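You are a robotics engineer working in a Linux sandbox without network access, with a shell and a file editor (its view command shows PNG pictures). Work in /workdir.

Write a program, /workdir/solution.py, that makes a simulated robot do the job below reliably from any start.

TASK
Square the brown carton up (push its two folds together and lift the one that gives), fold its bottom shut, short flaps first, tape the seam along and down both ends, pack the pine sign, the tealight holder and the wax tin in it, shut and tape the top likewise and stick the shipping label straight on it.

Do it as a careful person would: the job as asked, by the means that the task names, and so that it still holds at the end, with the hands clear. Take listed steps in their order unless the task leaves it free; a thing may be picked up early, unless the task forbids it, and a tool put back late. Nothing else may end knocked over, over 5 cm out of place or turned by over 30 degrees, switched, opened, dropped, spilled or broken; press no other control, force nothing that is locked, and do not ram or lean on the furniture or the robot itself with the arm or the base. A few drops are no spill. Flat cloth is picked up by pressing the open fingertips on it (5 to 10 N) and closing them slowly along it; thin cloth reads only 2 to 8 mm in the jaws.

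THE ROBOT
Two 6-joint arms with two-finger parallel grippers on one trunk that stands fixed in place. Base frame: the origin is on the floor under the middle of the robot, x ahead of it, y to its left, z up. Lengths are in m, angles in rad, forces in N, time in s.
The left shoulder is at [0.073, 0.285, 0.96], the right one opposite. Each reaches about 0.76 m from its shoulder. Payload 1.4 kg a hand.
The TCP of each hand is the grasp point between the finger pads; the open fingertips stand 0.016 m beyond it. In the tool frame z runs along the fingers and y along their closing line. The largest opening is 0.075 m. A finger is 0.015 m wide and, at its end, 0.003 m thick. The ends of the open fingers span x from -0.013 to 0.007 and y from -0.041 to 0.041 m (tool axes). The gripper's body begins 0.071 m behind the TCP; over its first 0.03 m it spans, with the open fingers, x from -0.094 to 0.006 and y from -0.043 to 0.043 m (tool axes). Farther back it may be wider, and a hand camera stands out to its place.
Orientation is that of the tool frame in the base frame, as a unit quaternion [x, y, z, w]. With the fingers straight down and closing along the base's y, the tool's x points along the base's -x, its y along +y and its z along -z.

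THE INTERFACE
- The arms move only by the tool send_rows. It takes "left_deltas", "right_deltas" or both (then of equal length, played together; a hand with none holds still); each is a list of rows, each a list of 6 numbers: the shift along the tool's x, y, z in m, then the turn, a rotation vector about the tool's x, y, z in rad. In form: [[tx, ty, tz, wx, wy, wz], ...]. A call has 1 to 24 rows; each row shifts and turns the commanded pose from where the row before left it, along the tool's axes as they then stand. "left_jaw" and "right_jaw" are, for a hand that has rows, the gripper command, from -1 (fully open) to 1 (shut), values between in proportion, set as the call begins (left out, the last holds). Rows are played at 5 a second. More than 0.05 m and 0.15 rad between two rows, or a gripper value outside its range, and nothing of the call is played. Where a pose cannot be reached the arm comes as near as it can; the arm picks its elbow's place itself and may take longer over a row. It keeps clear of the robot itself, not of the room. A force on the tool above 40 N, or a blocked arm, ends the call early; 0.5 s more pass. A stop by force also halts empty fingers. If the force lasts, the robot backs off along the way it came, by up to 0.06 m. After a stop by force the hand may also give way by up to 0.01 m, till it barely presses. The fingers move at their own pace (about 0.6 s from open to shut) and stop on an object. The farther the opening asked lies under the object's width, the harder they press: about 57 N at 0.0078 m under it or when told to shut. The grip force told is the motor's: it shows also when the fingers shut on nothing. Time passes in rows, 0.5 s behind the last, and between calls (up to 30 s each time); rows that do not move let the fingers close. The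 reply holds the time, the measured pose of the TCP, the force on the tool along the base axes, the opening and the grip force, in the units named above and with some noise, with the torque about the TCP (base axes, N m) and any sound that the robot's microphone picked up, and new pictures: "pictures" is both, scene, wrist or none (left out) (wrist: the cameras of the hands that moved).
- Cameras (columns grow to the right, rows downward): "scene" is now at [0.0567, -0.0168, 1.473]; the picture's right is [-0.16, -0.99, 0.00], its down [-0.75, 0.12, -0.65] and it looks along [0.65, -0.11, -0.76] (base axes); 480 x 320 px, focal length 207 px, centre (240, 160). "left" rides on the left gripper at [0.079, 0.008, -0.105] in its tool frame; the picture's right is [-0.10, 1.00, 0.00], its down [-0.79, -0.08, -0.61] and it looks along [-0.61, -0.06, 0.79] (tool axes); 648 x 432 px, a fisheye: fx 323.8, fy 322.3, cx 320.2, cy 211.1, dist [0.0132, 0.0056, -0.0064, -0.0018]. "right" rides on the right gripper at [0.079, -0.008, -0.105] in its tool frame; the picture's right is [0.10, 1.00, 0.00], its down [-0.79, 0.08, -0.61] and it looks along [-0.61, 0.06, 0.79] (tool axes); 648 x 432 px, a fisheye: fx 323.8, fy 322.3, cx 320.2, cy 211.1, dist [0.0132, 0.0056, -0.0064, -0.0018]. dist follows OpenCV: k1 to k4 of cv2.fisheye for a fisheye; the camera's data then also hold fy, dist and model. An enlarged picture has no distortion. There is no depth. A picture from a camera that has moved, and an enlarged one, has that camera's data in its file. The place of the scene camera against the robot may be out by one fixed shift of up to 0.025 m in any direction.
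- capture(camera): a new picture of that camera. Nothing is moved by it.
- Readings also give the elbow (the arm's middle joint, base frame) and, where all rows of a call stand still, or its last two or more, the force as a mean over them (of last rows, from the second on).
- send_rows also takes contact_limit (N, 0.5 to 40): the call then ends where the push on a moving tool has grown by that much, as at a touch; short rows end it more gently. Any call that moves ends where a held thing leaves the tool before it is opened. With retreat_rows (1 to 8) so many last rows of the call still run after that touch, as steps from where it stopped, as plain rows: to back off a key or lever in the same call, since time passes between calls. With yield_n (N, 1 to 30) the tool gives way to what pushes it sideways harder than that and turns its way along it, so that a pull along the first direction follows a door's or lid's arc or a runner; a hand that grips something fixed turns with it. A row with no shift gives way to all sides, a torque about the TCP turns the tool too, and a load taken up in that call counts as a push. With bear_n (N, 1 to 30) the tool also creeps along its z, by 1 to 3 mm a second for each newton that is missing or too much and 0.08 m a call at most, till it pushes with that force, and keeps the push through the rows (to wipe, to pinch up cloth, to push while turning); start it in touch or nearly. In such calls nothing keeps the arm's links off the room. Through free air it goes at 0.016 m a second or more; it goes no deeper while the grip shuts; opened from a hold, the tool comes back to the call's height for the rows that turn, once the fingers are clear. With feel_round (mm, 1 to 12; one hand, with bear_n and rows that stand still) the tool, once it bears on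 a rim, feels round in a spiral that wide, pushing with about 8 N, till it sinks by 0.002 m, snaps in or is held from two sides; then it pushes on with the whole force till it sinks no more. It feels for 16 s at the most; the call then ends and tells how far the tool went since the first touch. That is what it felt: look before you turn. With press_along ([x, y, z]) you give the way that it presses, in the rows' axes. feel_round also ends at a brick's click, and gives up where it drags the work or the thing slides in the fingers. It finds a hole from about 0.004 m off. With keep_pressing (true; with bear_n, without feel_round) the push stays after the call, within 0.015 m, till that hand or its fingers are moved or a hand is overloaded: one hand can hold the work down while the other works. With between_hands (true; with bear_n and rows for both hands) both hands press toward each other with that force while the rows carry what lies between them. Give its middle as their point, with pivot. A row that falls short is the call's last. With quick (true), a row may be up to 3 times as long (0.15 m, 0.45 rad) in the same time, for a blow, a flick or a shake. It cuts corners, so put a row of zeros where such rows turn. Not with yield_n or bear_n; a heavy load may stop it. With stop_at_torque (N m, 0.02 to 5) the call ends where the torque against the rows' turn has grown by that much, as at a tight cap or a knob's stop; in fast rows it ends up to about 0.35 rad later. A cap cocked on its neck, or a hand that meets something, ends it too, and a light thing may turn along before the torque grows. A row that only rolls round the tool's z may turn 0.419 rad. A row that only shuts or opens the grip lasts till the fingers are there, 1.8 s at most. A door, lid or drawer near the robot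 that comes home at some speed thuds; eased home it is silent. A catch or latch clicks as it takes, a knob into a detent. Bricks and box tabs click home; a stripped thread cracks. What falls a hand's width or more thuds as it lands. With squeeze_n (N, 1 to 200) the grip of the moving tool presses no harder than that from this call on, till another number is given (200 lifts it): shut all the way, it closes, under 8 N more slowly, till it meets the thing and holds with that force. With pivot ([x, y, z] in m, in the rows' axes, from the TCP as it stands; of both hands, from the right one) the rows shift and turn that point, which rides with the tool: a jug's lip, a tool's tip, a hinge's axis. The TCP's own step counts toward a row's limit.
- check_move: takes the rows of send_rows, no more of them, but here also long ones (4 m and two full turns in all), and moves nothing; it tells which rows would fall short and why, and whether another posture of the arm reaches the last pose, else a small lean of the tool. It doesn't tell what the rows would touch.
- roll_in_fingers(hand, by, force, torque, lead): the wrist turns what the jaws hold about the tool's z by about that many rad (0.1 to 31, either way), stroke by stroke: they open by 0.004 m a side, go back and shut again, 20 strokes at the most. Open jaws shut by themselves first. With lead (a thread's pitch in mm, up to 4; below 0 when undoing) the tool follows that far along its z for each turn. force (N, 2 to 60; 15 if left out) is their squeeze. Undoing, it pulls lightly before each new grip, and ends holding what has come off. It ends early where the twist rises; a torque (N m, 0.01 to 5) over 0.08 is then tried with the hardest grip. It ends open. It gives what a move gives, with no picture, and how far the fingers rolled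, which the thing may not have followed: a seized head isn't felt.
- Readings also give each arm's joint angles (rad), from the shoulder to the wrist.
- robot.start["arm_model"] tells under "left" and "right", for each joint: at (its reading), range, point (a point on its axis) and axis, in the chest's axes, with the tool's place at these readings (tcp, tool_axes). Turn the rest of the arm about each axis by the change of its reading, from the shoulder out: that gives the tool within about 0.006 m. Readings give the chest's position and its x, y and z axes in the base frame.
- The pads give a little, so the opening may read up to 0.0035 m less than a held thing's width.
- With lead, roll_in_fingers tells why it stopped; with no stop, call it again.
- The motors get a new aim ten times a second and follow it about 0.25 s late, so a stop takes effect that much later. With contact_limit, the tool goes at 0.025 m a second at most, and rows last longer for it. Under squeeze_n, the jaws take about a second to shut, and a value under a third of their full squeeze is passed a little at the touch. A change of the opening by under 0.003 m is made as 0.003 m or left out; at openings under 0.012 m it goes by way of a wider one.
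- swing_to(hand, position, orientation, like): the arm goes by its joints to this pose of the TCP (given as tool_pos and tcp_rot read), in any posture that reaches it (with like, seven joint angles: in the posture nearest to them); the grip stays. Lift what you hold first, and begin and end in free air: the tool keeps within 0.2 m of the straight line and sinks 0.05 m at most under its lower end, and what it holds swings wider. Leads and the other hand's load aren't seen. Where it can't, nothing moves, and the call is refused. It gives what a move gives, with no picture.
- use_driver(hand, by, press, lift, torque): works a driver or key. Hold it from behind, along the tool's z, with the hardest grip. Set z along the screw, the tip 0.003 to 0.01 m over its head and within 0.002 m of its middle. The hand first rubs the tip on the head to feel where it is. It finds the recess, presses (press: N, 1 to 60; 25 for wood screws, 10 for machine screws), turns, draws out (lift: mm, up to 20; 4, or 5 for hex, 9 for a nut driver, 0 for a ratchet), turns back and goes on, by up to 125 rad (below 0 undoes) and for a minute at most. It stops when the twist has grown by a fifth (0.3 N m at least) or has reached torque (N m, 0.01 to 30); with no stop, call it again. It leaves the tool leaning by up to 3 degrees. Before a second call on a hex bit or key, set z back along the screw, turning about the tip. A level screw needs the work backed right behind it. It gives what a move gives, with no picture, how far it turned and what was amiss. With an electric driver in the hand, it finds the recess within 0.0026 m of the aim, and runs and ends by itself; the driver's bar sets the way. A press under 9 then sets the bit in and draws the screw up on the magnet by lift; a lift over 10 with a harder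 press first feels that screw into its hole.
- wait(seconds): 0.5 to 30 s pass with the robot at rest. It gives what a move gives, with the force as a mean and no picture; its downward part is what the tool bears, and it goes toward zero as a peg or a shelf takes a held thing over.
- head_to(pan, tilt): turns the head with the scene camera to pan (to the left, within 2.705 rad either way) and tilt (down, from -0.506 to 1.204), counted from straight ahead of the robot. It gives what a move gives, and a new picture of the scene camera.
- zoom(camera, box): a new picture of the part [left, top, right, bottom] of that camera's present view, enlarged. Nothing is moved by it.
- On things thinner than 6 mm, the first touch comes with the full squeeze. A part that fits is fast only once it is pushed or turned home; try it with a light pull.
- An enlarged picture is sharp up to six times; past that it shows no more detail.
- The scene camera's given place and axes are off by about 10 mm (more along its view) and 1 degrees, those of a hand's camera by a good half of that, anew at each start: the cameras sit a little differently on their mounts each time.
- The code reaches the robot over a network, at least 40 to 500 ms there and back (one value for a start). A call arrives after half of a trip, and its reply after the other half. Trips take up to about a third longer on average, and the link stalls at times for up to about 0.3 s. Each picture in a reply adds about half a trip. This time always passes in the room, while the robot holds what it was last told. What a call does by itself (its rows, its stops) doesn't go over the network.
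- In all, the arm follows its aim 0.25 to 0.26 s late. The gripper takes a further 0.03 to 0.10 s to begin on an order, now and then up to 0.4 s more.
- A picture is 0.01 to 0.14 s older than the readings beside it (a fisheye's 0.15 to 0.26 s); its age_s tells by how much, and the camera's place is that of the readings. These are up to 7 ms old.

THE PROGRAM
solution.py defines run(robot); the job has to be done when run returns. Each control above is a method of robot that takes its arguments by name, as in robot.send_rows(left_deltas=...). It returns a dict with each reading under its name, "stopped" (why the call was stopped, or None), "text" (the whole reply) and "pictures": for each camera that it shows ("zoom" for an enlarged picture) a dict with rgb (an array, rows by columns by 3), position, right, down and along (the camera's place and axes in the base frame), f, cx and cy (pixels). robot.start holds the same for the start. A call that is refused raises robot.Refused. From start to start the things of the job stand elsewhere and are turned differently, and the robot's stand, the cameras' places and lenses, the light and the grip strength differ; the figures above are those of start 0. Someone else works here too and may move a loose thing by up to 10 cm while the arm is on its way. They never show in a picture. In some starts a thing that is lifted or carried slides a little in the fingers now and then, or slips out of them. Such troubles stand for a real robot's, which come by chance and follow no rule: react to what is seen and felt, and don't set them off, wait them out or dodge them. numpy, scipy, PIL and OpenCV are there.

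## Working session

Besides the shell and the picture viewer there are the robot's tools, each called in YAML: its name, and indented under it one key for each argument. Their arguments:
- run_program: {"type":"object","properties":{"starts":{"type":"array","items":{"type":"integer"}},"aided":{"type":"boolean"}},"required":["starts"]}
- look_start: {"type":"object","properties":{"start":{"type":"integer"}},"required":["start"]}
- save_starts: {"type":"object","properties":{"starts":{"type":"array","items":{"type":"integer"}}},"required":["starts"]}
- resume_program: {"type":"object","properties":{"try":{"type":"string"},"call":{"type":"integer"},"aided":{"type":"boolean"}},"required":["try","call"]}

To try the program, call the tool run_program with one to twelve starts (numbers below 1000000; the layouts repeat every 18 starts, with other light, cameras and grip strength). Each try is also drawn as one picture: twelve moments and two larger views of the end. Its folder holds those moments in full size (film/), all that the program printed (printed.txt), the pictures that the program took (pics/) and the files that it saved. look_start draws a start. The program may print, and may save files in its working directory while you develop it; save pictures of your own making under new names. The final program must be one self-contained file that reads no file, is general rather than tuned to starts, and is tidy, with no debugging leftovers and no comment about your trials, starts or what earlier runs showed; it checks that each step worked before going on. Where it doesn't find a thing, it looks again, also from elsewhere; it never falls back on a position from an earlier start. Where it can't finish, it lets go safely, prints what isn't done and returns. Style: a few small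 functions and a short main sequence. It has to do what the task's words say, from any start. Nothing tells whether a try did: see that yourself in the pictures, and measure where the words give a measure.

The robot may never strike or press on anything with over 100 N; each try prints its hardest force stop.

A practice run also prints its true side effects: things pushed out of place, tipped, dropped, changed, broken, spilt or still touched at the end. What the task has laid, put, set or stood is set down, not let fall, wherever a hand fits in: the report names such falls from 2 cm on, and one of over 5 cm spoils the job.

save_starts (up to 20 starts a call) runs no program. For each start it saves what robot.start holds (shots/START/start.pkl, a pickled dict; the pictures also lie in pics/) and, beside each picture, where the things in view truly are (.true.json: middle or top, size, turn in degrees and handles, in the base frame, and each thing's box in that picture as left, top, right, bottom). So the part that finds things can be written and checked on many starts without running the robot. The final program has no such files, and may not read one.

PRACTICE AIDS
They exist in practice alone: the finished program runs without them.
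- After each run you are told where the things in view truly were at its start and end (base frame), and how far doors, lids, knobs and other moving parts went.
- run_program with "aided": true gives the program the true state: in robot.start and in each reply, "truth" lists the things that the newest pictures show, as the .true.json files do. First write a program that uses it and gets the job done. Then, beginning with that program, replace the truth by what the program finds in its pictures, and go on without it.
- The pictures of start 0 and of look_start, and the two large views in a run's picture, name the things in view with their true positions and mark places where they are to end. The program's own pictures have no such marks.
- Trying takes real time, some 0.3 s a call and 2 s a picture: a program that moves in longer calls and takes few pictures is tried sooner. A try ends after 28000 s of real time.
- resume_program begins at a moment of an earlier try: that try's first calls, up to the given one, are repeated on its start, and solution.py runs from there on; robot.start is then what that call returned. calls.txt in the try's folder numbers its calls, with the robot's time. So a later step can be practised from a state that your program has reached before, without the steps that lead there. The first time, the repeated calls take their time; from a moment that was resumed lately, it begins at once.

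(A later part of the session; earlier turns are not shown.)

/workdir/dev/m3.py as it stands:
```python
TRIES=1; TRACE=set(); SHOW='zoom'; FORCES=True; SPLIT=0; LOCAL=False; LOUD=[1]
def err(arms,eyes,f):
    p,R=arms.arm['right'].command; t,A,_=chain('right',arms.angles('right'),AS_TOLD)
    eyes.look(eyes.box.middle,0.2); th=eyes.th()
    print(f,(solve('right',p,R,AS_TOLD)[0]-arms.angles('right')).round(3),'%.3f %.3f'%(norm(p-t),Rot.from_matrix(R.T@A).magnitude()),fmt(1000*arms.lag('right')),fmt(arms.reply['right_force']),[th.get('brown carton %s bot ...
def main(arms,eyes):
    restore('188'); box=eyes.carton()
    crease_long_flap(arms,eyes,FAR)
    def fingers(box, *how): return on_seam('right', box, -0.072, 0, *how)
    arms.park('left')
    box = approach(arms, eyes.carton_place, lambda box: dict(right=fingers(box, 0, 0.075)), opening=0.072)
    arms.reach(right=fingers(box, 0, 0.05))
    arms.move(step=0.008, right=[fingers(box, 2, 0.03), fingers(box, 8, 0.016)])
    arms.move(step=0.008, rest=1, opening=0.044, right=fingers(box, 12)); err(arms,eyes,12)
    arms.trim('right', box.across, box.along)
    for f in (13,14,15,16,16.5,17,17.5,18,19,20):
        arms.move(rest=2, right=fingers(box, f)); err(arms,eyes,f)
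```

```bash
cd /workdir; cat src/i_pack.py src/y_flow.py src/z_main.py src/c_things.py
```

```text
# ---------------------------------------------------------------- packing

# How a thing may be gripped (height, offsets, turns), and where it is put (how far from the middle, the hand's lean, on what level).
Stowage = namedtuple('Stowage', 'grip offs spins across tilt level')
STOWAGE = {'pine sign': Stowage(0.005, (0, -0.02, 0.02), (0, 180), 0.032, 16, 0.008),
           'tealight holder': Stowage(0.022, (0,), (0, 90, 180, 270), -0.028, -14, 0.013),
           'wax tin': Stowage(0.009, (0,), range(0, 360, 15), 0.032, 14, 0.027)}
FINGER_BACKS = np.array([(x, k * y, z) for k in (-1, 1) for *xs, y, z in ((-0.013, 0.007, 0.041, 0.016), (-0.022, 0.007, 0.05, -0.015)) for x in xs])


def packing_place(arms, eyes):
    """As near to the right shoulder as the goods' board allows."""
    def at(y):
        return Carton(on_table([eyes.site[0], y]), 0, UPRIGHT)

    return at(*best(lambda y: min(board_gaps(arms, at(y))[1], 0.03) - 0.2 * abs(y + 0.08), np.arange(-0.08, 0.04, 0.01))).foot


def to_neighbours(arms, name, points):
    return min([1] + [arms.things[other].gap(points).min() for other in GOODS if other in arms.things and other != name])


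def grasp_room(arms, pose):
    q = joints('right', [pose])[0][0]
    return min(0.01, (q - EASY_LOW)[2] / 20 + 0.01, arms.room([*GOODS, 'red board'], 0.075, right=[pose, pose.back(0.06)]))


def best_grasp(arms, name, good):
    """A grasp by its sides, from above, where its neighbours leave room for the fingers."""
    def grasp(off, spin, ahead, aside):
        axes = good.axes @ yawed(spin) @ turn(LEFT, -ahead) @ turn(AHEAD, aside) @ down()
        return Pose(good.middle + good.axes @ [off, 0, plan.grip + 0.015 * sin(abs(aside)) - good.half[2]], axes)

    def merit(off, spin, ahead, aside):
        pose = grasp(off, spin, ahead, aside)
        beside = min(0.012, to_neighbours(arms, name, pose.tcp + FINGER_BACKS @ pose.axes.T))
        return grasp_room(arms, pose) + beside / 2 - 0.1 * abs(off) - 0.0002 * abs(ahead) - 0.0001 * abs(aside)

    plan = STOWAGE[name]
    return grasp(*best(merit, plan.offs, plan.spins, (0, -7, 7), (0, -7, 7)))


def draw_near(arms, eyes, name):
    """Drag a thing that an upright hand cannot reach to a better place, with the fingertips on its top."""
    def fingers(good, height, force=0.0):
        axes = yawed(yaw_of(good.middle - root)) @ turn(LEFT, -np.interp(norm((good.middle - root)[:2]), [0.45, 0.62], [10, 42])) @ down()
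        return Pose(good.middle + (good.half[2] + height) * UP, axes, -force * UP)

    def moved(x, y):
        return good._replace(middle=good.middle + [x, y, 0])

    def merit(*by):
        to = moved(*by)
        outline = np.vstack([to.corners(), to.middle + np.outer([-1, 0, 1], to.half[0] * to.axes[:, 0]) / 2])
        clear = min(0.025, to_neighbours(arms, name, outline), arms.things['carton'].gap(to.middle) - 0.06)
        return clear - max(0.48, norm((to.middle - root)[:2])) - 3 * max(0, board.gap(on_table(to.middle)) + 0.02) - 0.2 * norm(by)

    root, board = shoulder('right', AS_TOLD), arms.things['red board']
    good = approach(arms, lambda: eyes.good(name), lambda good: dict(right=fingers(good, 0.04)), opening=0)
    goal = moved(*best(merit, *2 * [np.arange(-0.08, 0.081, 0.01)]))
    arms.move(step=0.008, rest=1, right=[fingers(good, 0), fingers(good, -0.006, 4)])
    arms.move(step=0.008, rest=1, right=fingers(goal, -0.006, 4))
    arms.move(step=0.012, right=[fingers(goal, 0), fingers(goal, 0.05)])
    arms.things[name] = goal


def pick_good(arms, eyes, name):
    length, width, _ = GOODS[name]
    for other in list(GOODS)[list(GOODS).index(name) + 1:]:
        eyes.good(other)
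    for _ in range(2):
        if grasp_room(arms, best_grasp(arms, name, eyes.good(name))) < 0.003:
            draw_near(arms, eyes, name)
    good = approach(arms, lambda: eyes.good(name), lambda good: dict(right=best_grasp(arms, name, good).back(0.06)), opening=0.075)
    pose = best_grasp(arms, name, good)
    expect(grasp_room(arms, pose) > -0.004, f'the {name} is out of reach')
    arms.move(step=0.01, rest=1, right=pose)
    expect(arms.lag('right')[2] > -0.009, f'the fingers have come down on the {name}')
    arms.grip(right=0)
    expect(abs(arms.gap('right') - width) < 0.007, f'the {name} is not between the fingers')
    line = good.middle + np.outer([-0.5, 0, 0.5], (length - width) * good.axes[:, 0])
    arms.arm['right'].take([(*((point - pose.tcp) @ pose.axes), 0.03) for point in line], 0.6, ZERO, pose)
    arms.things.pop(name)
    arms.move(step=0.015, right=pose.back(0.05))


def stow_good(arms, eyes, name):
    """Lower it through the carton's middle, where alone the hand has room, and lean the hand to set it down at one side."""
    def inside(box, k, height, aside=0):
        lowest = plan.level + plan.grip + 0.026 * sin(abs(k * plan.tilt))
        axes = box.axes @ turn(AHEAD, aside) @ turn(LEFT, -k * plan.tilt) @ down(90)
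        return Pose(box.foot + k * plan.across * box.across + (lowest + height) * UP, axes)

    def above_carton(box):
        return inside(box, 0, 0.205 - plan.level, *best(lambda aside: min(0.15, joints('right', [inside(box, 0, 0.2, aside)])[1][0]), (0, 4, 8, 12)))

    plan, width = STOWAGE[name], GOODS[name][1]
    box = approach(arms, eyes.carton_place, lambda box: dict(right=above_carton(box)))
    arms.move(step=0.012, rest=1, right=inside(box, 0, 0.125 - plan.level))
    arms.trim('right', AHEAD, LEFT)
    arms.move(step=0.01, rest=1, right=[inside(box, 0.2, 0.07 - plan.level), inside(box, 1, 0.012)])
    arms.trim('right')
    arms.move(step=0.005, rest=2, right=inside(box, 1, -0.004))  # DEV log(arms, 'set %s' % fmt(1000 * arms.lag('right')))
    expect(arms.lag('right')[2] > -0.025 and abs(arms.gap('right') - width) < 0.007, f'the {name} does not get to the bottom')
    arms.arm['right'].take()
    arms.grip(right=width + 0.009)
    arms.move(step=0.012, right=[inside(box, 1, 0).back(0.035), inside(box, 0.2, 0.09 - plan.level), inside(box, 0, 0.125 - plan.level), above_carton(box)])


def open_up(arms, eyes):
    """Bring the carton near the goods and splay its short flaps, to make room for the hand."""
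    ease_short_flaps(arms, eyes, packing_place(arms, eyes), (-70, -25))
    arms.park()


def pack(arms, eyes, name):
    pick_good(arms, eyes, name)
    try:
        stow_good(arms, eyes, name)
    except Trouble:
        if arms.gap('right') > 0.01 or eyes.box.block().gap(on_table(arms.where('right')) + 0.1 * UP) > -0.045:
            raise
        print(f'The {name} has slipped out into the carton.')
        let_go(arms, eyes)
    arms.park('right')  # DEV overlay(eyes.look(eyes.box.middle, 0.12), 'in'); print([(n[:4], fmt(1000 * (t['centre'] - eyes.box.foot)), t['tilt']) for n, t in eyes.th().items() if n in GOODS])


# ---------------------------------------------------------------- the job


def look_round(arms, eyes):
    arms.park()
    eyes.survey()
    eyes.gauge_arms()
    eyes.take_stock()
    eyes.site = choose_site(arms, eyes.box)
    eyes.gun_places = dict(home=eyes.lying_gun, stand=gun_stand(arms))
    for name in GOODS:
        eyes.good(name)


STEPS = [('finding the things', look_round),
         ('laying the tape gun aside', move_gun, 'stand'),
         ('squaring the carton up', square_up),
         ('standing it bottom up', turn_to, BOTTOM_UP),
         ('easing the short bottom flaps', ease_bottom),
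         ('folding the short bottom flaps', fold_short_flaps),
         ('shutting and taping the bottom', seal),
         ('turning the carton upright', turn_to, UPRIGHT),
         ('opening it wide', open_up),
         *((f'packing the {name}', pack, name) for name in GOODS),
         ('folding the short top flaps', fold_short_flaps),
         ('shutting and taping the top', seal),
         ('putting the tape gun back', move_gun, 'home'),
         ('laying the label on', put_label),
         ('rubbing the label on', rub_label)]
TRIES = 4


def let_go(arms, eyes):
    """Ease off, put back what is carried and take both hands out of the way."""
    for hand, arm in arms.arm.items():
        arm.bias = ZERO
        if arm.origin is not None and arms.gap(hand) < 0.01:
            arm.take()
    arms.things['carton'] = eyes.box.block()._replace(half=eyes.box.block().half + 0.02)
    pinching = {hand: 0.03 for hand, arm in arms.arm.items() if arm.origin is None and arm.opening < 0.0005 < arms.gap(hand)}
    with contextlib.suppress(Trouble):
        arms.move(rest=3, opening=pinching, **{hand: Pose(arms.where(hand, TIP), arms.reading(hand)[1]) for hand in SIDE})
    for hand, arm in arms.arm.items():
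        for _ in range(4):
            with contextlib.suppress(Trouble):
                arms.withdraw(hand)
            if arms.things['carton'].gap(arms.where(hand)) > 0.02:
                break
        if arm.origin is not None:
            arms.move(step=0.015, **{hand: arms.aim(hand).moved(0.06 * UP)})
            arms.set_down(hand, arm.origin, 0.075)
    arms.park()


def attempt(arms, eyes, title, step, *what):
    """Do a step; after trouble, let go, look at everything anew and try it again. Tells whether it is done."""
    for count in range(TRIES):
        try:
            if count:
                let_go(arms, eyes)
                eyes.take_stock()
            step(arms, eyes, *what)
            eyes.or_else = []
            return True
        except (Trouble, arms.robot.Refused) as trouble:
            print(f'Trouble {title}: {trouble}')  # DEV troubled(arms, eyes, title, trouble)
    return False


def give_up(arms, eyes):
    """Let go of everything, and put the tape gun back if that can be done."""
    for step, *what in ((let_go,), (move_gun, 'home'))[:2 if eyes.gun_places else 1]:
        with contextlib.suppress(Trouble, arms.robot.Refused):
            step(arms, eyes, *what)


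def run(robot):
    arms = Arms(robot)
    eyes = Eyes(robot, arms)
    for index, step in enumerate(STEPS):
        if not attempt(arms, eyes, *step):
            give_up(arms, eyes)
            print('Not done: ' + '; '.join(title for title, *_ in STEPS[index:]) + '.')
            return
    print('The carton is packed, taped and labelled.')
# ---------------------------------------------------------------- the things

LYING, BOTTOM_UP, LYING_TAPED, UPRIGHT = range(4)
NEAR, FAR, LEFT_END, RIGHT_END = range(4)
HALF_LENGTH, HALF_WIDTH, LONG_HINGE, SHORT_HINGE, FLAP = 0.105, 0.075, 0.051, 0.047, 0.075
CARD, FLAT = 0.0035, 2
OPEN, SHUT = (0, 0, 0, 0), (90, 90, 90, 90)


class Carton(namedtuple('Carton', 'foot yaw turns skew flaps taped', defaults=(90, OPEN, False))):
    """foot: the middle of the side it rests on. turns: how often it has been tipped away from the robot; a fraction if it leans.
    skew: the angle between its walls. flaps: how far the four flaps that point up are folded in; taped: whether for good."""

    @property
    def axes(self):
        return yawed(self.yaw)

    @property
    def across(self):
        return self.axes[:, 0]

    @property
    def along(self):
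        return self.axes[:, 1]

    @property
    def tilt(self):
        return 90 * (self.turns - BOTTOM_UP)

    @property
    def middle(self):
        if self.turns == LYING:
            return self.foot + HALF_WIDTH * (sin(self.skew) * UP - cos(self.skew) * self.along) + CARD * UP
        if self.turns == UPRIGHT:
            return self.foot + 0.054 * UP
        return self.foot + ((LONG_HINGE + FLAP) * cos(self.tilt) + (HALF_WIDTH + CARD) * sin(self.tilt)) * UP

    @property
    def top(self):
        return self.middle + 0.053 * UP

    def fold(self, skew):
        """Where the fold that gives is, with the lying carton opened to skew."""
        return self.foot - (HALF_LENGTH + 0.15 * cos(skew)) * self.along + (0.15 * sin(skew) + CARD) * UP

    def faces(self):
        """Walls and flaps, each as a corner and two sides."""
        axis, along, side = (self.axes @ turn(LEFT, 90 * self.turns)).T
        slant = sin(self.skew) * side - cos(self.skew) * along
        end = sin(self.skew) * along + cos(self.skew) * side
        sign = -1 if self.turns == UPRIGHT else 1
        walls = [(-sign * HALF_WIDTH * slant, 2 * HALF_LENGTH * along, -sign * side, LONG_HINGE),
                 (sign * HALF_WIDTH * slant, 2 * HALF_LENGTH * along, sign * side, LONG_HINGE),
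                 (HALF_LENGTH * along, 2 * HALF_WIDTH * slant, end, SHORT_HINGE),
                 (-HALF_LENGTH * along, 2 * HALF_WIDTH * slant, -end, SHORT_HINGE)]
        bottom = self.flaps if self.turns == BOTTOM_UP else OPEN if self.turns == LYING else SHUT
        top = self.flaps if self.turns == UPRIGHT else OPEN
        faces = []
        for (middle, run, out, hinge), *angles in zip(walls, bottom, top):
            corner = self.middle + middle + 0.003 * out - run / 2
            faces.append((corner - hinge * axis, run, 2 * hinge * axis))
            faces += [(corner + k * hinge * axis + 0.015 * run, 0.97 * run, FLAP * (k * cos(a) * axis - sin(a) * out))
                      for k, a in zip((-1, 1), angles)]
        return np.array(faces)

    def corners(self):
        faces = self.faces()
        return np.vstack([faces[:, 0] + a * faces[:, 1] + b * faces[:, 2] for a in (0, 0.5, 1) for b in (0, 1)])

    def block(self):
        corners = self.corners() @ self.axes
        return Block(self.axes @ (corners.max(0) + corners.min(0)) / 2, self.axes, np.ptp(corners, axis=0) / 2)


ROLLER = 0.012
ROLL = np.array([-0.109, 0.059, 0])
GUN_BALLS = [(x, 0.0335, 0, 0.016) for x in np.linspace(-0.165, -0.282, 5)] + [(-0.025, 0.018, 0, 0.026), (-0.06, 0.03, 0, 0.028)]
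GUN_BALLS = np.array(GUN_BALLS + [(*(ROLL + 0.028 * yawed(a)[0]), 0.03) for a in range(0, 360, 60)])


class Gun(namedtuple('Gun', 'roller axes')):
    """The tape gun. Its x runs from the handle to the roller, its y toward the roll's side."""

    @property
    def hub(self):
        return self.roller + self.axes @ (ROLL + 0.026 * UP)

    def block(self):
        return Block(self.roller + self.axes @ [-0.1415, 0.0505, 0], self.axes, np.array([0.154, 0.063, 0.029]))


class Hold(namedtuple('Hold', 'at axes')):
    """The gun's roller and axes in the tool's axes."""

    def pose(self, gun, force=ZERO):
        return Pose(gun.roller, gun.axes @ self.axes.T, force, self.at)

    def gun(self, tcp, axes):
        return Gun(tcp + axes @ self.at, axes @ self.axes)

    def load(self):
        held = np.column_stack([self.at + GUN_BALLS[:, :3] @ self.axes.T, GUN_BALLS[:, 3]])
        return held, 4.5, self.at + self.axes @ [-0.125, 0.045, 0]


def handle_hold(side, slant, behind):
    """A hold on the handle, with the hand's camera toward the roller (side -1) or away from it (side 1)."""
    z, y = np.array([cos(slant), 0, -sin(slant)]), side * LEFT
    axes = np.array([np.cross(y, z), y, z])
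    return Hold(-axes @ ([-behind, 0.0335, 0] + 0.002 * z), axes)


GOODS = {'pine sign': (0.14, 0.05, 0.019), 'tealight holder': (0.052, 0.052, 0.04), 'wax tin': (0.056, 0.056, 0.028)}
LABEL = (0.114, 0.076, 0.0002)
```

```bash
cd /workdir; cat src/d_head.py src/d_find.py; cat dev/m3.py; cat dev/aid.py
```

```text
class Eyes:
    """The head camera, and what is known of the things on the table."""

    def __init__(self, robot, arms):
        self.robot, self.arms, self.things = robot, arms, arms.things
        self.mount, self.whole, self.site, self.fed_label, self.label_side = np.zeros(6), None, None, None, None
        self.box, self.or_else, self.lying_gun, self.gun_places = Carton(on_table([0.4, 0]), 0, LYING, FLAT), [], None, {}

    def hidden(self, with_load=True):
        return np.vstack([self.arms.body(hand)[:None if with_load else BODY_BALLS] for hand in SIDE])

    def overview(self):
        self.whole = View(self.robot.head_to(pan=0, tilt=1.0)['pictures']['scene'], self.mount, None, self.hidden())
        return self.whole

    def look(self, point, size, with_load=True):
        """An enlarged picture that reaches size up and down from a point."""
        half = min(160, size * self.whole.focal / ((point - self.whole.eye) @ self.whole.axes[:, 2])) * np.array([1.5, 1])
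        middle = np.clip(self.whole.project(point), half, [480, 320] - half)
        reply = self.robot.zoom(camera='scene', box=[int(v) for v in (*(middle - half), *(middle + half))])
        hidden = self.hidden(with_load)
        return View(reply['pictures']['zoom'], self.mount, self.whole, hidden[norm(hidden[:, :3] - self.whole.eye) < norm(point - self.whole.eye) + size / 2])

    def board(self, name, size, colour, near, swing):
        middle = self.whole.peak(colour, BOARD, 0.22, near, (0.28, 0.32))
        view, shape = self.look(middle, 0.24), slab(size, TABLE)
        x = fit(view, shape, colour, [*middle[:2], 0], 0.08, swing)
        if view.quality(shape(x), colour)[1] > 0.08:
            self.things[name] = standing(x, size, TABLE)
        expect(name in self.things, f'the {name} is not found')
        return view, shape, x

    def take_stock(self):
        """Find everything anew; gives the sights that the camera can be checked by."""
        self.overview()
        sights = [self.board('black board', BLACK_BOARD, 'black', (0.5, 0.38), 30),
                  self.board('red board', RED_BOARD, 'maroon', (0.45, -0.4), 90),
                  self.find_carton(self.whole.peak('card', TABLE + 0.03, 0.25, (0.42, 0), (0.25, 0.4)))]
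        middle, board = self.box.middle, self.things['black board']
        self.things['feeder'] = Block(board.middle + board.axes @ [0.083, 0.072, 0.045], board.axes, np.array([0.069, 0.06, 0.0375]))
        self.things['leaflet'] = leaflet(fit(self.whole, leaflet_shape, 'grey', [middle[0] + 0.2, middle[1], 0], 0.13, 5))
        self.gun()
        return sights

    def survey(self):
        """Find the things, and how the camera sits: by the things' sizes and by the robot's own plate."""
        self.mount[0] -= plate_offset(self.overview())
        self.mount = calibrate(self.take_stock() + [(self.whole, plate_shape, ZERO)], self.mount)
        self.take_stock()

    def gauge_arms(self):
        """The arms are not quite where they read. Find their faults from how their cameras and the head see the leaflet."""
        arms, sheet = self.arms, self.things['leaflet']
        head = self.look(sheet.middle - 0.1 * sheet.axes[:, 0], 0.2)
        sheet = leaflet(head.refine(leaflet_shape, [*(sheet.middle - sheet.axes @ [0.1, 0, 0.154])[:2], yaw_of(sheet.axes[:, 0])], [0.01, 0.01, 3]))
        head_marks, shots = marks(head.picture['rgb'], head.project, sheet), []
        for hand in SIDE:
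            for pose in gauging_poses(arms, hand):
                with contextlib.suppress(Trouble):
                    arms.travel(**{hand: pose})
                    arms.reply = self.robot.wait(seconds=0.5)
                    picture = self.robot.capture(camera=hand)['pictures'][hand]
                    shots.append(hand_shot(hand, arms.angles(hand), picture, head, head_marks, sheet))
            arms.park(hand)
            expect(sum(shot.hand == hand for shot in shots) >= 7, f'the {hand} hand does not see the leaflet')
        faults, miss = arm_faults(shots, head.eye, sheet)  # DEV print('gauge', len(shots), round(miss, 2), np.degrees(faults[:, :6]).round(1).tolist(), (1000 * faults[:, 6:]).round().tolist())
        expect(miss < 2.5, 'the arms are not gauged')
        self.mount[1] -= faults[:, 7].mean()
        faults[:, 7] -= faults[:, 7].mean()
        for hand, fault in zip(SIDE, faults):
            q = solve(hand, arms.aim(hand).tcp, arms.aim(hand).axes)[0]
            FAULTS[hand] = fault
            arms.arm[hand].aim = Pose(*chain(hand, q)[:2], ZERO, ZERO)

    def foresee(self, **changes):
        self.box = self.box._replace(**changes)
        self.things['carton'] = self.box.block()

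    def shows_carton(self, view, box, plainly):
        shown, edges, colour = view.quality(solid(box.faces()), 'card')
        return shown > 0.25 and (edges > 0.16 and colour > 0.25 or not plainly and edges > 0.085 and colour > 0.5)

    def carton_place(self):
        """The carton, when only its place can have changed."""
        return self.carton(stiff=True)

    def carton(self, stiff=False, **changes):
        """The carton, looked for where it should be after the given changes, and then around there."""
        self.foresee(**changes)
        view = self.look(self.box.block().middle, 0.19)
        box = fit_carton(view, self.box, stiff=stiff)
        if np.abs(np.subtract(box.flaps, self.box.flaps)).max() > 25:
            box = fit_carton(view, box._replace(skew=self.box.skew))
        if self.shows_carton(view, box, True):
            self.foresee(**box._asdict())
            self.or_else = []
        else:
            self.find_carton(self.box.middle, box)
        return self.box

    def find_carton(self, middle, *likely):
        """Look for the carton in a wide picture, in each of the ways that it may lie."""
        view, found = self.look(middle, 0.27), list(likely)
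        for box in (self.box, *self.or_else):
            for skew in {LYING: (FLAT, 32, 54, 83), BOTTOM_UP: (90, 45)[:1 + (max(box.flaps) < 30)]}.get(box.turns, [90]):
                guess = box._replace(foot=on_table(middle), skew=skew)
                found.append(fit_carton(view, guess._replace(foot=2 * guess.foot - on_table(guess.middle)), 0.11, 40))
            found.append(fit_carton(view, box))
        box = max(found, key=lambda box: view.merit(solid(box.faces()), 'card') * (1.15 if any(box is other for other in likely) else 1))
        expect(self.shows_carton(view, box, False), 'the carton is not found')
        self.box = box
        self.foresee()
        return view, lambda x: solid(box._replace(foot=on_table(x), yaw=x[2], skew=FLAT).faces()), carton_numbers(box)[:3]

    def good(self, name):
        """One of the goods: looked for where it was, then with the hand out of the way all over the right half of the table."""
        def on_board(point):
            return board.gap(on_table(point) + 0.005 * UP) < 0

        def sought(middle, reach, confined):
            view = self.look(middle, max(reach, 0.11) + 0.05)
            view.ground = view.outline(board.corners([0.02, 0.02, 0.035])) if confined else 1 - view.outline(self.box.corners())
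            x = fit(view, good_shape(name, BOARD), colour, [*middle[:2], yaw_of(was.axes[:, 0])], reach, swing)
            foot = BOARD if on_board(x) else TABLE
            x = fit(view, good_shape(name, foot), colour, x, 0.016, min(swing, 5))
            shown, edges, coloured = view.quality(good_shape(name, foot)(x), colour)  # DEV overlay(view, '%s q%.2f %.2f %.2f' % (name, shown, edges, coloured), good_shape(name, foot)(x))
            if shown > 0.3 and edges > (0.17 if confined or reach < 0.02 else 0.24) and coloured > 0.33:
                self.things[name] = standing(x, GOODS[name], foot)
                return True
            return was is not board and norm(x[:2] - was.middle[:2]) < 0.008 and edges > 0.06 and coloured > 0.33

        board = self.things['red board']
        was, (colour, swing) = self.things.get(name, board), COLOUR_AND_SWING[name]
        if sought(was.middle, 0.11 if on_board(was.middle) else 0.012, on_board(was.middle)):
            return self.things[name]
        for aside in (0.5, 0.12):
            self.arms.park('right', aside=aside)
            if any(sought(board.middle + y * LEFT, 0.2, confined) for y, confined in ((0, True), (0, False), (0.25, False))):
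                return self.things[name]
        raise Trouble(f'the {name} is not found')

    def label(self):
        """The label on its feeder; its x points away from the robot."""
        was, shape = self.things.get('label', self.things['feeder']), slab(LABEL, LABEL_HEIGHT)
        view = self.look(was.middle, 0.15)
        x = fit(view, shape, 'white', [*view.peak('white', LABEL_HEIGHT, 0.07, was.middle, (0.11, 0.11))[:2], yaw_of(was.axes[:, 0])], 0.024, 15)
        shown, edges, coloured = view.quality(shape(x), 'white')  # DEV overlay(view, 'label q%.2f %.2f %.2f' % (shown, edges, coloured), shape(x)); print('label', x)
        expect(shown > 0.3 and edges > 0.15 and coloured > 0.5, 'the label is not found')
        self.things['label'] = standing(x, LABEL, LABEL_HEIGHT)
        self.fed_label = self.fed_label or self.things['label']
        return self.things['label']

    def label_waits(self):
        with contextlib.suppress(Trouble):
            return self.label()

    def held_label(self, tcp, axes):
        """The middle of the hanging label's free end, and the way that it points."""
        view, edge = self.look(tcp + 0.05 * axes[:, 2], 0.11, with_load=False), tcp - 0.004 * axes[:, 2]
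        x = np.array([*edge[:2], yaw_of(axes[:, 2]), edge[2], 0, -np.degrees(np.arcsin(axes[2, 2])), 20])
        x = view.search(hanging_label, x, view.paint('white'), 0.02, 10, 0.004)[0]
        x = view.refine(hanging_label, x, [0.01, 0.01, 4, 0.003, 3, 5, 10], (8, 6, 3, 2))
        shown, edges, coloured = view.quality(hanging_label(x), 'white')  # DEV overlay(view, 'held q%.2f %.2f %.2f' % (shown, edges, coloured), hanging_label(x)); print('held label', x, self.th().get('shipping label'))
        expect(edges > 0.15 and coloured > 0.4, 'the label is not seen in the hand')
        start, run = hanging_label(x)[1][-1]
        return start + run / 2, x[2]

    def stuck_label(self, place):
        """By how much the label that lies near a place on the carton is askew."""
        view, shape = self.look(place, 0.12), slab(LABEL, place[2] - 0.002)
        x = fit(view, shape, 'white', [*place[:2], self.box.yaw + 90], 0.04, 20)  # DEV overlay(view, 'stuck q%.2f %.2f %.2f' % view.quality(shape(x), 'white'), shape(x)); print('stuck', np.round(1000 * (x[:2] - place[:2])), round(x[2] - 90 - self.box.yaw, 1), self.th().get('shipping label'))
        expect(view.quality(shape(x), 'white')[2] > 0.5, 'the label is not on the carton')
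        return x[2] - 90 - self.box.yaw

    def foresee_gun(self, gun):
        self.lying_gun, self.things['gun'] = gun, gun.block()

    def gun(self):
        """The lying gun, looked for where it should be and by its red hub."""
        def shape(x):
            return gun_shape(lying_gun(x))

        board = self.things['black board'].middle
        view = self.look(board, 0.22)
        found = [fit(view, shape, 'red', [*view.peak('red', BOARD + 0.055, 0.075, board, (0.28, 0.28))[:2], 0], 0.009, 180)]
        if self.lying_gun:
            known = np.array([*self.lying_gun.hub[:2], yaw_of(self.lying_gun.axes[:, 0])])
            found += [known, fit(view, shape, 'red', known, 0.012, 5)]
        x = max(found, key=lambda x: view.merit(shape(x), 'red'))
        expect(view.quality(shape(x), 'red')[1] > 0.14, 'the tape gun is not found')
        self.foresee_gun(lying_gun(x))
        return self.lying_gun

    def held_gun(self, guess):
        view = self.look(guess.roller + guess.axes @ [-0.1, 0.03, 0], 0.14, with_load=False)
        gun = fit_held_gun(view, guess, self.arms.where('left', ZERO))
        expect(self.arms.gap('left') > 0.012 and view.quality(gun_shape(gun), 'red')[2] > 0.25, 'the tape gun is not seen in the hand')
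        return gun


# ---------------------------------------------------------------- finding the things

BLACK_BOARD, RED_BOARD = (0.33, 0.28, 0.015), (0.2, 0.26, 0.015)
LABEL_HEIGHT = BOARD + 0.075
PLATE_EDGE = np.array([0.156, -0.25, 0.893])
COLOUR_AND_SWING = {'pine sign': ('wood', 90), 'tealight holder': ('walnut', 45), 'wax tin': ('green', 0)}
# For each flap: the angles that it may have, and how much a degree off the expected one counts against a fit.
FLAP_ANGLES = 2 * [(range(-6, 97, 3), 0.0006)] + 2 * [(range(-45, 112, 3), 0.0012)]
MOUNT_SPREAD = 0.01


def standing(x, size, foot):
    return Block(np.array([x[0], x[1], foot + size[2] / 2]), yawed(x[2]), np.array(size) / 2)


def slab(size, foot):
    """The shape, by (x, y, yaw), of a block that stands at height foot."""
    return lambda x: solid(box_faces(standing(x, size, foot)))


def square(middle, axes, side):
    return np.array([(middle - axes @ [side / 2, side / 2, 0], side * axes[:, 0], side * axes[:, 1])])


def good_shape(name, foot):
    def shape(x):
        block = standing(x, GOODS[name], foot)
        top = block.middle + block.half[2] * UP
        if name == 'wax tin':
            rim, height = ring(top, block.axes, 0.028, 16), 2 * block.half[2] * UP
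            wall = np.concatenate([ring(top, block.axes, 0.027, 16), np.tile(-height, (16, 1, 1))], 1)
            return np.vstack([wall, square(top, block.axes, 0.039)]), np.vstack([rim, rim - [height, ZERO]])
        return solid(box_faces(block), ring(top, block.axes, 0.0204) if name == 'tealight holder' else NOTHING)
    return shape


def gun_shape(gun):
    def top(point, z):
        return gun.roller + gun.axes @ (point + z * UP)

    handle = box_faces(Block(top(np.array([-0.231, 0.033, 0]), 0), gun.axes, np.array([0.064, 0.01, 0.018])))
    rings = [ring(top(point, z), gun.axes, radius)
             for point, z, radius in ((ROLL, 0.026, 0.053), (ROLL, 0.026, 0.0375), (ROLL, 0.029, 0.0145), (ZERO, 0.0275, ROLLER))]
    return np.vstack([handle, square(top(ROLL, 0.026), gun.axes, 0.04)]), np.vstack([sides(handle), *rings])


def lying_gun(x):
    """The gun on its board, by (x, y, yaw) of its roll."""
    return Gun(np.array([x[0], x[1], BOARD + 0.029]) - yawed(x[2]) @ ROLL, yawed(x[2]))


def hanging_label(x):
    """The label's shape by (x, y, yaw, z) of its held end, and by how it is rolled, is pitched and droops."""
    axes = yawed(x[2]) @ turn(AHEAD, x[4])
    runs, width = [LABEL[0] / 3 * axes @ turn(LEFT, x[5] + k * x[6])[:, 0] for k in (0, 0.7, 1)], LABEL[1] * axes[:, 1]
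    corners = np.cumsum([x[[0, 1, 3]] - width / 2, *runs[:2]], 0)
    faces = np.array([(corner, run, width) for corner, run in zip(corners, runs)])
    return faces, sides(faces)[[*range(7), 11]]


def leaflet(x):
    axes = yawed(x[2]) @ turn(LEFT, 30.5)
    return Block(on_table(x) + axes @ [0.1, 0, 0.154], axes, np.array([0.1, 0.211, 0.151]))
< truncated lines 264-362 >
...ms.arm['right'].command; t,A,_=chain('right',arms.angles('right'),AS_TOLD)
    eyes.look(eyes.box.middle,0.2); th=eyes.th()
    print(f,(solve('right',p,R,AS_TOLD)[0]-arms.angles('right')).round(3),'%.3f %.3f'%(norm(p-t),Rot.from_matrix(R.T@A).magnitude()),fmt(1000*arms.lag('right')),fmt(arms.reply['right_force']),[th.get('brown carton %s bottom flap'%n,{}).get('now') for n in ('front','back')])
def main(arms,eyes):
    restore('188'); box=eyes.carton()
    crease_long_flap(arms,eyes,FAR)
    def fingers(box, *how): return on_seam('right', box, -0.072, 0, *how)
    arms.park('left')
    box = approach(arms, eyes.carton_place, lambda box: dict(right=fingers(box, 0, 0.075)), opening=0.072)
    arms.reach(right=fingers(box, 0, 0.05))
    arms.move(step=0.008, right=[fingers(box, 2, 0.03), fingers(box, 8, 0.016)])
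    arms.move(step=0.008, rest=1, opening=0.044, right=fingers(box, 12)); err(arms,eyes,12)
    arms.trim('right', box.across, box.along)
    for f in (13,14,15,16,16.5,17,17.5,18,19,20):
        arms.move(rest=2, right=fingers(box, f)); err(arms,eyes,f)
# ======== development only: truth-backed eyes, logging ========
import pickle, os
np.set_printoptions(precision=3, suppress=True, linewidth=160)
def carton_fit(th):
    def model(x):
        K=Rot.from_rotvec(x[3:6]).as_matrix(); H,L,W=K.T; a=x[6]; d=-np.cos(a)*L+np.sin(a)*W; n=np.sin(a)*L+np.cos(a)*W; o=x[:3]
        side={'front':(o-0.075*d-0.00175*W,L,0.051),'back':(o+0.075*d+0.00175*W,-L,0.051),'left':(o+0.105*L+0.00175*n,d,0.047),'right':(o-0.105*L-0.00175*n,-d,0.047)}
        r=[]
        for k,(p,ax,h) in side.items():
            t=th.get('brown carton %s wall'%k)
            if t: r+=[*(p-t['centre']),*(0.1*(H+t['axis'])),0.1*(a-np.radians(180-t['now'] if k=='back' else t['now']))]
            for e,sg in (('bottom',1),('top',-1)):
                t=th.get('brown carton %s %s flap'%(k,e))
                if t: r+=[*(p-sg*h*H-t['pivot']),*(0.1*(sg*ax-t['axis']))]
        return r+[1e-5*(a-np.pi/2)]*7
    top=None
    for b in (0,1.57,-1.57,3.0):
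        s=least_squares(model,[0.4,0,0.82,0,b,0,1.4])
        if top is None or s.cost<top.cost: top=s
        if top.cost<2e-5: break
    x=top.x
    return x[:3],Rot.from_rotvec(x[3:6]).as_matrix(),np.degrees(x[6])
def true_carton(th,old):
    o,K,a=carton_fit(th); yaw=yaw_of(K[:,1])-90; H=yawed(yaw).T@K[:,0]
    pitch=np.degrees(np.arctan2(-H[2],H[0])); turns=int(round(pitch/90))%4
    foot=on_table(o+(0.075*cos(a)*K[:,1] if turns==0 else 0))
    names={1:('front bottom','back bottom','left bottom','right bottom'),3:('back top','front top','left top','right top')}.get(turns)
    flaps=tuple(th.get('brown carton %s flap'%n,{'now':old.flaps[i]})['now'] for i,n in enumerate(names)) if names else (0,0,0,0)
    box=Carton(foot,yaw,turns,a,flaps)
    return box,(wrap(pitch,90),np.degrees(np.arcsin(K[2,1])),o[2]-box.middle[2])
def true_gun(t,G0):
    c=np.array(t['centre']); d=np.array(t['handles'][0])-c
    def f(w):
        G=Rot.from_rotvec(w).as_matrix()@G0; n=G[:,0]
        return [*((G@[-0.0935,-0.017,0]-d)/0.0005),(np.degrees(np.arccos(np.clip(G[2,2],-1,1)))-t['tilt'])/0.3,*(0.02*w),wrap(yaw_of(n)-t['yaw'])/0.5]
    G=yawed(t['yaw']) if t['tilt']<3 else Rot.from_rotvec(least_squares(f,np.zeros(3)).x).as_matrix()@G0
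    return Gun(c+G@[0.1415,-0.0505,0],G)
def true_block(t):
    lo,hi=t['foot_top_z']; return Block(np.array([*t['centre'][:2],(lo+hi)/2]),yawed(t['yaw']),np.array([*t['size'][:2],hi-lo])/2)
LAST={}
def overlay(v,name,*shapes):
    im=(v.picture['rgb']*(0.65+0.35*v.open)[...,None]).astype(np.uint8)
    for s in shapes:
        for u in v.project(Sketch(s,v.eye,0.005).points): cv2.circle(im,tuple(int(k) for k in np.round(u)),0,(0,255,255),-1)
    cv2.putText(im,'%d %s'%(CALLS[0],name),(4,14),0,0.5,(255,255,0),1); cv2.imwrite('o_%04d.jpg'%CALLS[0],im[...,::-1])
def show_box(b): return '%d (%.3f %.3f) y%.0f a%.0f%s'%(b.turns,*b.foot[:2],b.yaw,b.skew,np.round(b.flaps).astype(int) if b.turns%2 else '')
class DevEyes(Eyes):
    said=None
    def look(s,*a,**k):
        s.view=v=Eyes.look(s,*a,**k); import sys; pic=dict(v.picture); pic['rgb']=cv2.imencode('.png',pic['rgb'])[1]
        with open('data.pkl','ab') as f:
            pickle.dump(dict(tag=sys._getframe(1).f_code.co_name,call=CALLS[0],pic=pic,truth=LAST.get('truth'),mount=s.mount.copy(),box=s.box and tuple(s.box),hidden=s.hidden(k.get('with_load',True)),
                whole=None if s.whole.picture is getattr(s,'kept',None) else s.whole.picture,pose={h:s.arms.reading(h) for h in SIDE},things={k:tuple(t) for k,t in s.things.items()}),f)
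        s.kept=s.whole.picture; return v
    def th(s): return {t['name']:t for t in LAST.get('truth') or []}
    def shows_carton(s,view,box,plainly):
        ok=Eyes.shows_carton(s,view,box,plainly); q=view.quality(solid(box.faces()),'card'); overlay(view,show_box(box)+' q%.2f %.2f %.2f'%q,solid(box.faces())); text='BOX '+show_box(box); th=s.th()
        if sum('wall' in n or 'flap' in n for n in th)>=4:
            t,off=true_carton(th,box); e=1000*(box.foot-t.foot)[:2]
            if t.turns!=box.turns or np.abs(e).max()>6 or abs(t.yaw-box.yaw)>2.5 or abs(t.skew-box.skew)>2.5 or np.abs(np.subtract(t.flaps,box.flaps)).max()>6: text+=' TRUE '+show_box(t)
            if max(abs(off[0]),abs(off[1]))>2.5: text+=' OFF %.0f %.0f'%off[:2]
        else: text+=' ?'
        if not ok or q[1]<0.13: text+=' Q %.2f %.2f %.2f'%q
        if not ok or s.said is None or s.said.turns!=box.turns or norm(s.said.foot-box.foot)>0.004 or np.abs(carton_numbers(s.said)-carton_numbers(box)).max()>2.5 or 'TRUE' in text: log(s.arms,text)
        s.said=box; return ok
    def gun(s):
        try: g=Eyes.gun(s)
        except Trouble: overlay(s.view,'no gun'); raise
        overlay(s.view,'gun q%.2f %.2f %.2f'%s.view.quality(gun_shape(g),'red'),gun_shape(g)); t=s.th().get('red tape gun')
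        if t and norm(g.roller-true_gun(t,g.axes).roller)>0.007: log(s.arms,'gun err %s tilt %s'%(np.round(1000*(g.roller-true_gun(t,g.axes).roller)),t['tilt']))
        return g
    def held_gun(s,guess):
        try: g=Eyes.held_gun(s,guess)
        except Trouble: overlay(s.view,'no held gun',gun_shape(guess)); raise
        overlay(s.view,'held q%.2f %.2f %.2f'%s.view.quality(gun_shape(g),'red'),gun_shape(g)); t=s.th().get('red tape gun')
        log(s.arms,'held gun off %s %s true %s'%(np.round(1000*(g.roller-guess.roller)),np.degrees(Rot.from_matrix(g.axes@guess.axes.T).as_rotvec()).round(),np.round(1000*(true_gun(t,g.axes).roller-guess.roller)) if t else '?'))
        return g
import builtins
LOUD=[False]
def print(*a):
    with open('log.txt','a') as f: builtins.print(*a,file=f)
    if LOUD[0]: builtins.print(*a)
def say(*a):
    print(*a)
    if not LOUD[0]: builtins.print(*a)
def troubled(arms,eyes,title,trouble):
    import traceback; tb=traceback.extract_tb(trouble.__traceback__)
    say('#%d T %s: %s'%(CALLS[0],'>'.join(f.name for f in tb[1:] if f.name not in ('g','expect','move','traced_move','call')),str(trouble)[:110])); save()
    if eyes.whole is not None: overlay(eyes.look(eyes.box.middle+0.04*UP,0.27),'trouble')
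def steps(arms,eyes,last=99):
    while STEP[0]<min(last+1,len(STEPS)):
        log(arms,'STEP %d %s'%(STEP[0],STEPS[STEP[0]][0])); save()
        if not attempt(arms,eyes,*STEPS[STEP[0]]): say('FAILED step',STEP[0],'#%d'%CALLS[0]); return
        STEP[0]+=1
    save(); say('DONE to step',STEP[0]-1,'#%d'%CALLS[0])
def log(arms,text): print('%4.0f #%d %s'%(arms.reply['time'],CALLS[0],text))
CALLS=[0]
class Counted:
    def __init__(s,r): s._r=r; s.start=r.start; s.Refused=r.Refused
    def __getattr__(s,n):
        def call(**k):
            CALLS[0]+=1; r=getattr(s._r,n)(**k); LAST['truth']=r.get('truth')
            extra=[l for l in r.get('text','').split('\n') if l and not l.startswith(('time','left','right','chest','head','stops so far','stopped in','picture','zoom','truth'))]
            extra+=[l.replace('out of reach, approached as far as the arm can:','') for l in r.get('text','').split('\n') if 'out of reach' in l]
            if extra and n=='send_rows': print('     #%d'%CALLS[0],' | '.join(extra)[:150])
            return r
        return call
def traced(name):
    f=globals()[name]
    def g(arms,*a,**k):
        log(arms,'> '+name); save(); return f(arms,*a,**k)
    g.__name__=name; globals()[name]=g
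for n in 'lay_out push_folds press_over shift stand_up lay_down ease_short_flaps fold_short_flaps shut_long_flaps crease_long_flap tow pick_gun tack run_strip pick_good draw_near stow_good peel_label lay_label rub_label let_go'.split(): traced(n)
CROP=np.s_[80:293,160:480]; ONLY=None; TRACE=set(); SHOW='wrist'; FORCES=False; SPLIT=0; LOCAL=False
def fmt(v): return '('+' '.join('%d'%round(k) for k in v)+')'
_move=Arms.move
def move(s,*a,**k):
    import sys; fr=sys._getframe(1); name=fr.f_code.co_name
    n=min([len(k[h]) if isinstance(k[h],list) else 1 for h in SIDE if h in k])
    if name in TRACE and SPLIT and n>SPLIT:
        for i in range(0,n,SPLIT): traced_move(s,name,*a,**{**k,'rest':k.get('rest',0) if i+SPLIT>=n else 0,**{h:k[h][i:i+SPLIT] for h in SIDE if h in k}})
    else: traced_move(s,name,*a,**k)
def traced_move(s,name,*a,**k):
    _move(s,*a,**k)
    if name in TRACE:
        hands=[h for h in SIDE if h in k]; text=' '.join('%s%s%s'%(h[0].upper(),fmt(1000*s.lag(h)),'F'+fmt(s.reply[h+'_force']) if FORCES else '') for h in hands); th={}
        for h in ([h for h in hands if ONLY in (None,h)] if SHOW=='wrist' else ['zoom'] if SHOW=='zoom' else []):
            if h=='zoom': v=EYE[0].look(np.mean([s.aim(h).point for h in hands],0),0.16); im=v.picture['rgb'].copy()
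            else: r=s.robot.capture(camera=h); im=cv2.resize(r['pictures'][h]['rgb'][CROP],(480,320),interpolation=cv2.INTER_CUBIC); im=(255*(im/255)**0.7).astype(np.uint8)
            th.update({t['name']:t for t in LAST['truth'] or []})
            cv2.putText(im,'%d %s %s'%(CALLS[0],name,h),(4,14),0,0.5,(255,255,0),1); cv2.imwrite('o_%04d.jpg'%CALLS[0],im[...,::-1])
        if sum('wall' in n or 'flap' in n for n in th)>=2:
            t,off=true_carton(th,EYE[0].box); text+=' T '+show_box(t)+(' OFF %.0f %.0f %.3f'%off if max(abs(off[0]),abs(off[1]),500*abs(off[2]))>2.5 else '')
            if LOCAL:
                o,K,_=carton_fit(th); text+=' in '+' '.join(fmt(1000*K.T@(s.where(h)-o))+fmt(100*K.T@s.reading(h)[1][:,2]) for h in hands)
            elif t.turns==0: text+=''.join(' %s%.0f'%(''.join(w[0] for w in n.split()[2:4]),v['now']) for n,v in th.items() if 'flap' in n and abs(v['now'])>1)
        if 'red tape gun' in th and len(s.arm['left'].held):
            b=EYE[0].box; g0=MORE.get('hold',WORK_HOLD).gun(*s.reading('left')); g=true_gun(th['red tape gun'],g0.axes)
            text+=' G%s rot%s apart %.0f'%(fmt(1000*(g.roller-b.top)@b.axes),fmt(np.degrees(Rot.from_matrix(g.axes@g0.axes.T).as_rotvec())@b.axes),1000*apart(s.body('left'),s.body('right')))
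        log(s,' .%s %s'%(name[:5],text))
Arms.move=move; EYE=[]
_play=Arms.play
def play(s,aims,jaws):
    import sys; n=_play(s,aims,jaws)
    for h in aims[0]:
        p,R=s.arm[h].command; tcp,A,_=chain(h,s.angles(h),AS_TOLD)
        if norm(p-tcp)>0.032:
            with open('defl.txt','a') as f: builtins.print(CALLS[0],sys._getframe(4).f_code.co_name,h,'%.0f %.2f %.1f %.1f'%(1000*norm(p-tcp),Rot.from_matrix(R.T@A).magnitude(),norm(s.aim(h).force),norm(s.reply[h+'_force'])),(solve(h,p,R,AS_TOLD)[0]-s.angles(h)).round(2),file=f)
    return n
Arms.play=play
_route=Arms.route
def route(s,hand,goal,other,ignore):
    q=_route(s,hand,goal,other,ignore); b=s.arm[hand].balls(q); g=np.minimum(s.clearance(b,ignore),apart(b,other))
    if g.min()<min(0.012,g[0]-0.004,g[-1]-0.004): print('     #%d ROUTE'%CALLS[0],hand,np.round(1000*g[::2]).astype(int))
    return q
Arms.route=route
_row=Arm.row
def row(s,aim):
    q,m=joints(s.name,[aim])
    if m[0]<-0.03 and CALLS[0]!=getattr(s,'warned',None): s.warned=CALLS[0]; print('     #%d REACH'%CALLS[0],s.name,aim.point,q[0].round(1),m.round(2))
    return _row(s,aim)
Arm.row=row

STEP=[0]
def save(name=None):
    e=EYE[0]; a=e.arms
    if e.whole is None: return
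    st=dict(e={k:(tuple(v) if isinstance(v,tuple) else v) for k,v in e.__dict__.items() if k in('mount','box','site','table_edge','lying_gun','label_side')},whole=e.whole.picture,
        things={k:tuple(t) for k,t in a.things.items()},arm={h:{k:(tuple(v) if k in ('aim','origin') and v is not None else v) for k,v in a.arm[h].__dict__.items()} for h in SIDE},calls=CALLS[0],time=a.reply['time'],at=np.r_[a.reading('left')[0],a.reading('right')[0]],
        more={k:tuple(v) for k,v in e.gun_places.items()},step=STEP[0],faults=dict(FAULTS),q=np.r_[a.angles('left'),a.angles('right')])
    pickle.dump(st,open('s_%d.pkl'%CALLS[0],'wb'))
    if name: log(a,'saved '+name)
MORE={}
def restore(run):
    import glob; p=np.r_[EYE[0].arms.angles('left'),EYE[0].arms.angles('right')]
    st=min((pickle.load(open(f,'rb')) for f in glob.glob('/workdir/runs/%s/s_*.pkl'%(run if '_' in run else run+'_*'))),key=lambda st:0.01*abs(st.get('time',0)-EYE[0].arms.reply['time'])+0.3*norm(st['q']-p)); FAULTS.update(st['faults']); e=EYE[0]; a=e.arms; e.__dict__.update(st['e']); e.box=Carton(*e.box); e.lying_gun=Gun(*e.lying_gun); e.whole=View(st['whole'],e.mount)
    a.things.update({k:Block(*t) for k,t in st['things'].items()}); CALLS[0]=st['calls']; e.gun_places={k:Gun(*v) for k,v in st['more'].items()}; STEP[0]=st.get('step',0)
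    if abs(st['time']-a.reply['time'])>0.6: print('RESTORE MISMATCH',st['time'],a.reply['time'])
    for h in SIDE: a.arm[h].__dict__.update(st['arm'][h]); a.arm[h].aim=Pose(*a.arm[h].aim); a.arm[h].origin=a.arm[h].origin and Pose(*a.arm[h].origin)
def run(robot):
    import traceback
    robot=Counted(robot); arms=Arms(robot)
    EYE.append(EYES(robot,arms))
    try: main(arms,EYE[0])
    except Trouble as e: say('#%d TROUBLE %s'%(CALLS[0],e))
    except Exception: say(traceback.format_exc()[-700:])
    robot.head_to(pan=2.5,tilt=-0.4)
EYES=DevEyes

def peek(arms,hand,eye,target,name='peek'):
    """wrist camera at eye looking at target"""
    c=np.array([0.079,0,-0.105]); v=unit(np.array([-0.61,0,0.79])); C=frame(v,np.array([0.79,0,0.61])); best_=None
    for spin in range(0,360,20):
        R=frame(target-eye,UP+0.01*AHEAD)@yawed(spin)@C.T; p=Pose(eye,R,ZERO,c); r=arms.room(opening=0,**{hand:[p]})
        if best_ is None or r>best_[0]: best_=r,p
    if best_[0]<0: print('peek no room',best_[0]); return
    arms.travel(opening=0,**{hand:best_[1]}); im=arms.robot.capture(camera=hand)['pictures'][hand]['rgb']; im=cv2.resize(im[56:376,84:564],(480,320)); im=(255*(im/255)**0.7).astype(np.uint8)
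    cv2.putText(im,'%d %s %s'%(CALLS[0],name,hand),(4,14),0,0.5,(255,255,0),1); cv2.imwrite('o_%04d.jpg'%CALLS[0],im[...,::-1])
def ends(arms,eyes):
    b=eyes.box
    for h in SIDE: peek(arms,h,b.top+SIDE[h]*0.27*b.along+0.12*UP-0.05*b.across,b.top+SIDE[h]*0.105*b.along-0.03*UP)
    arms.park()
```

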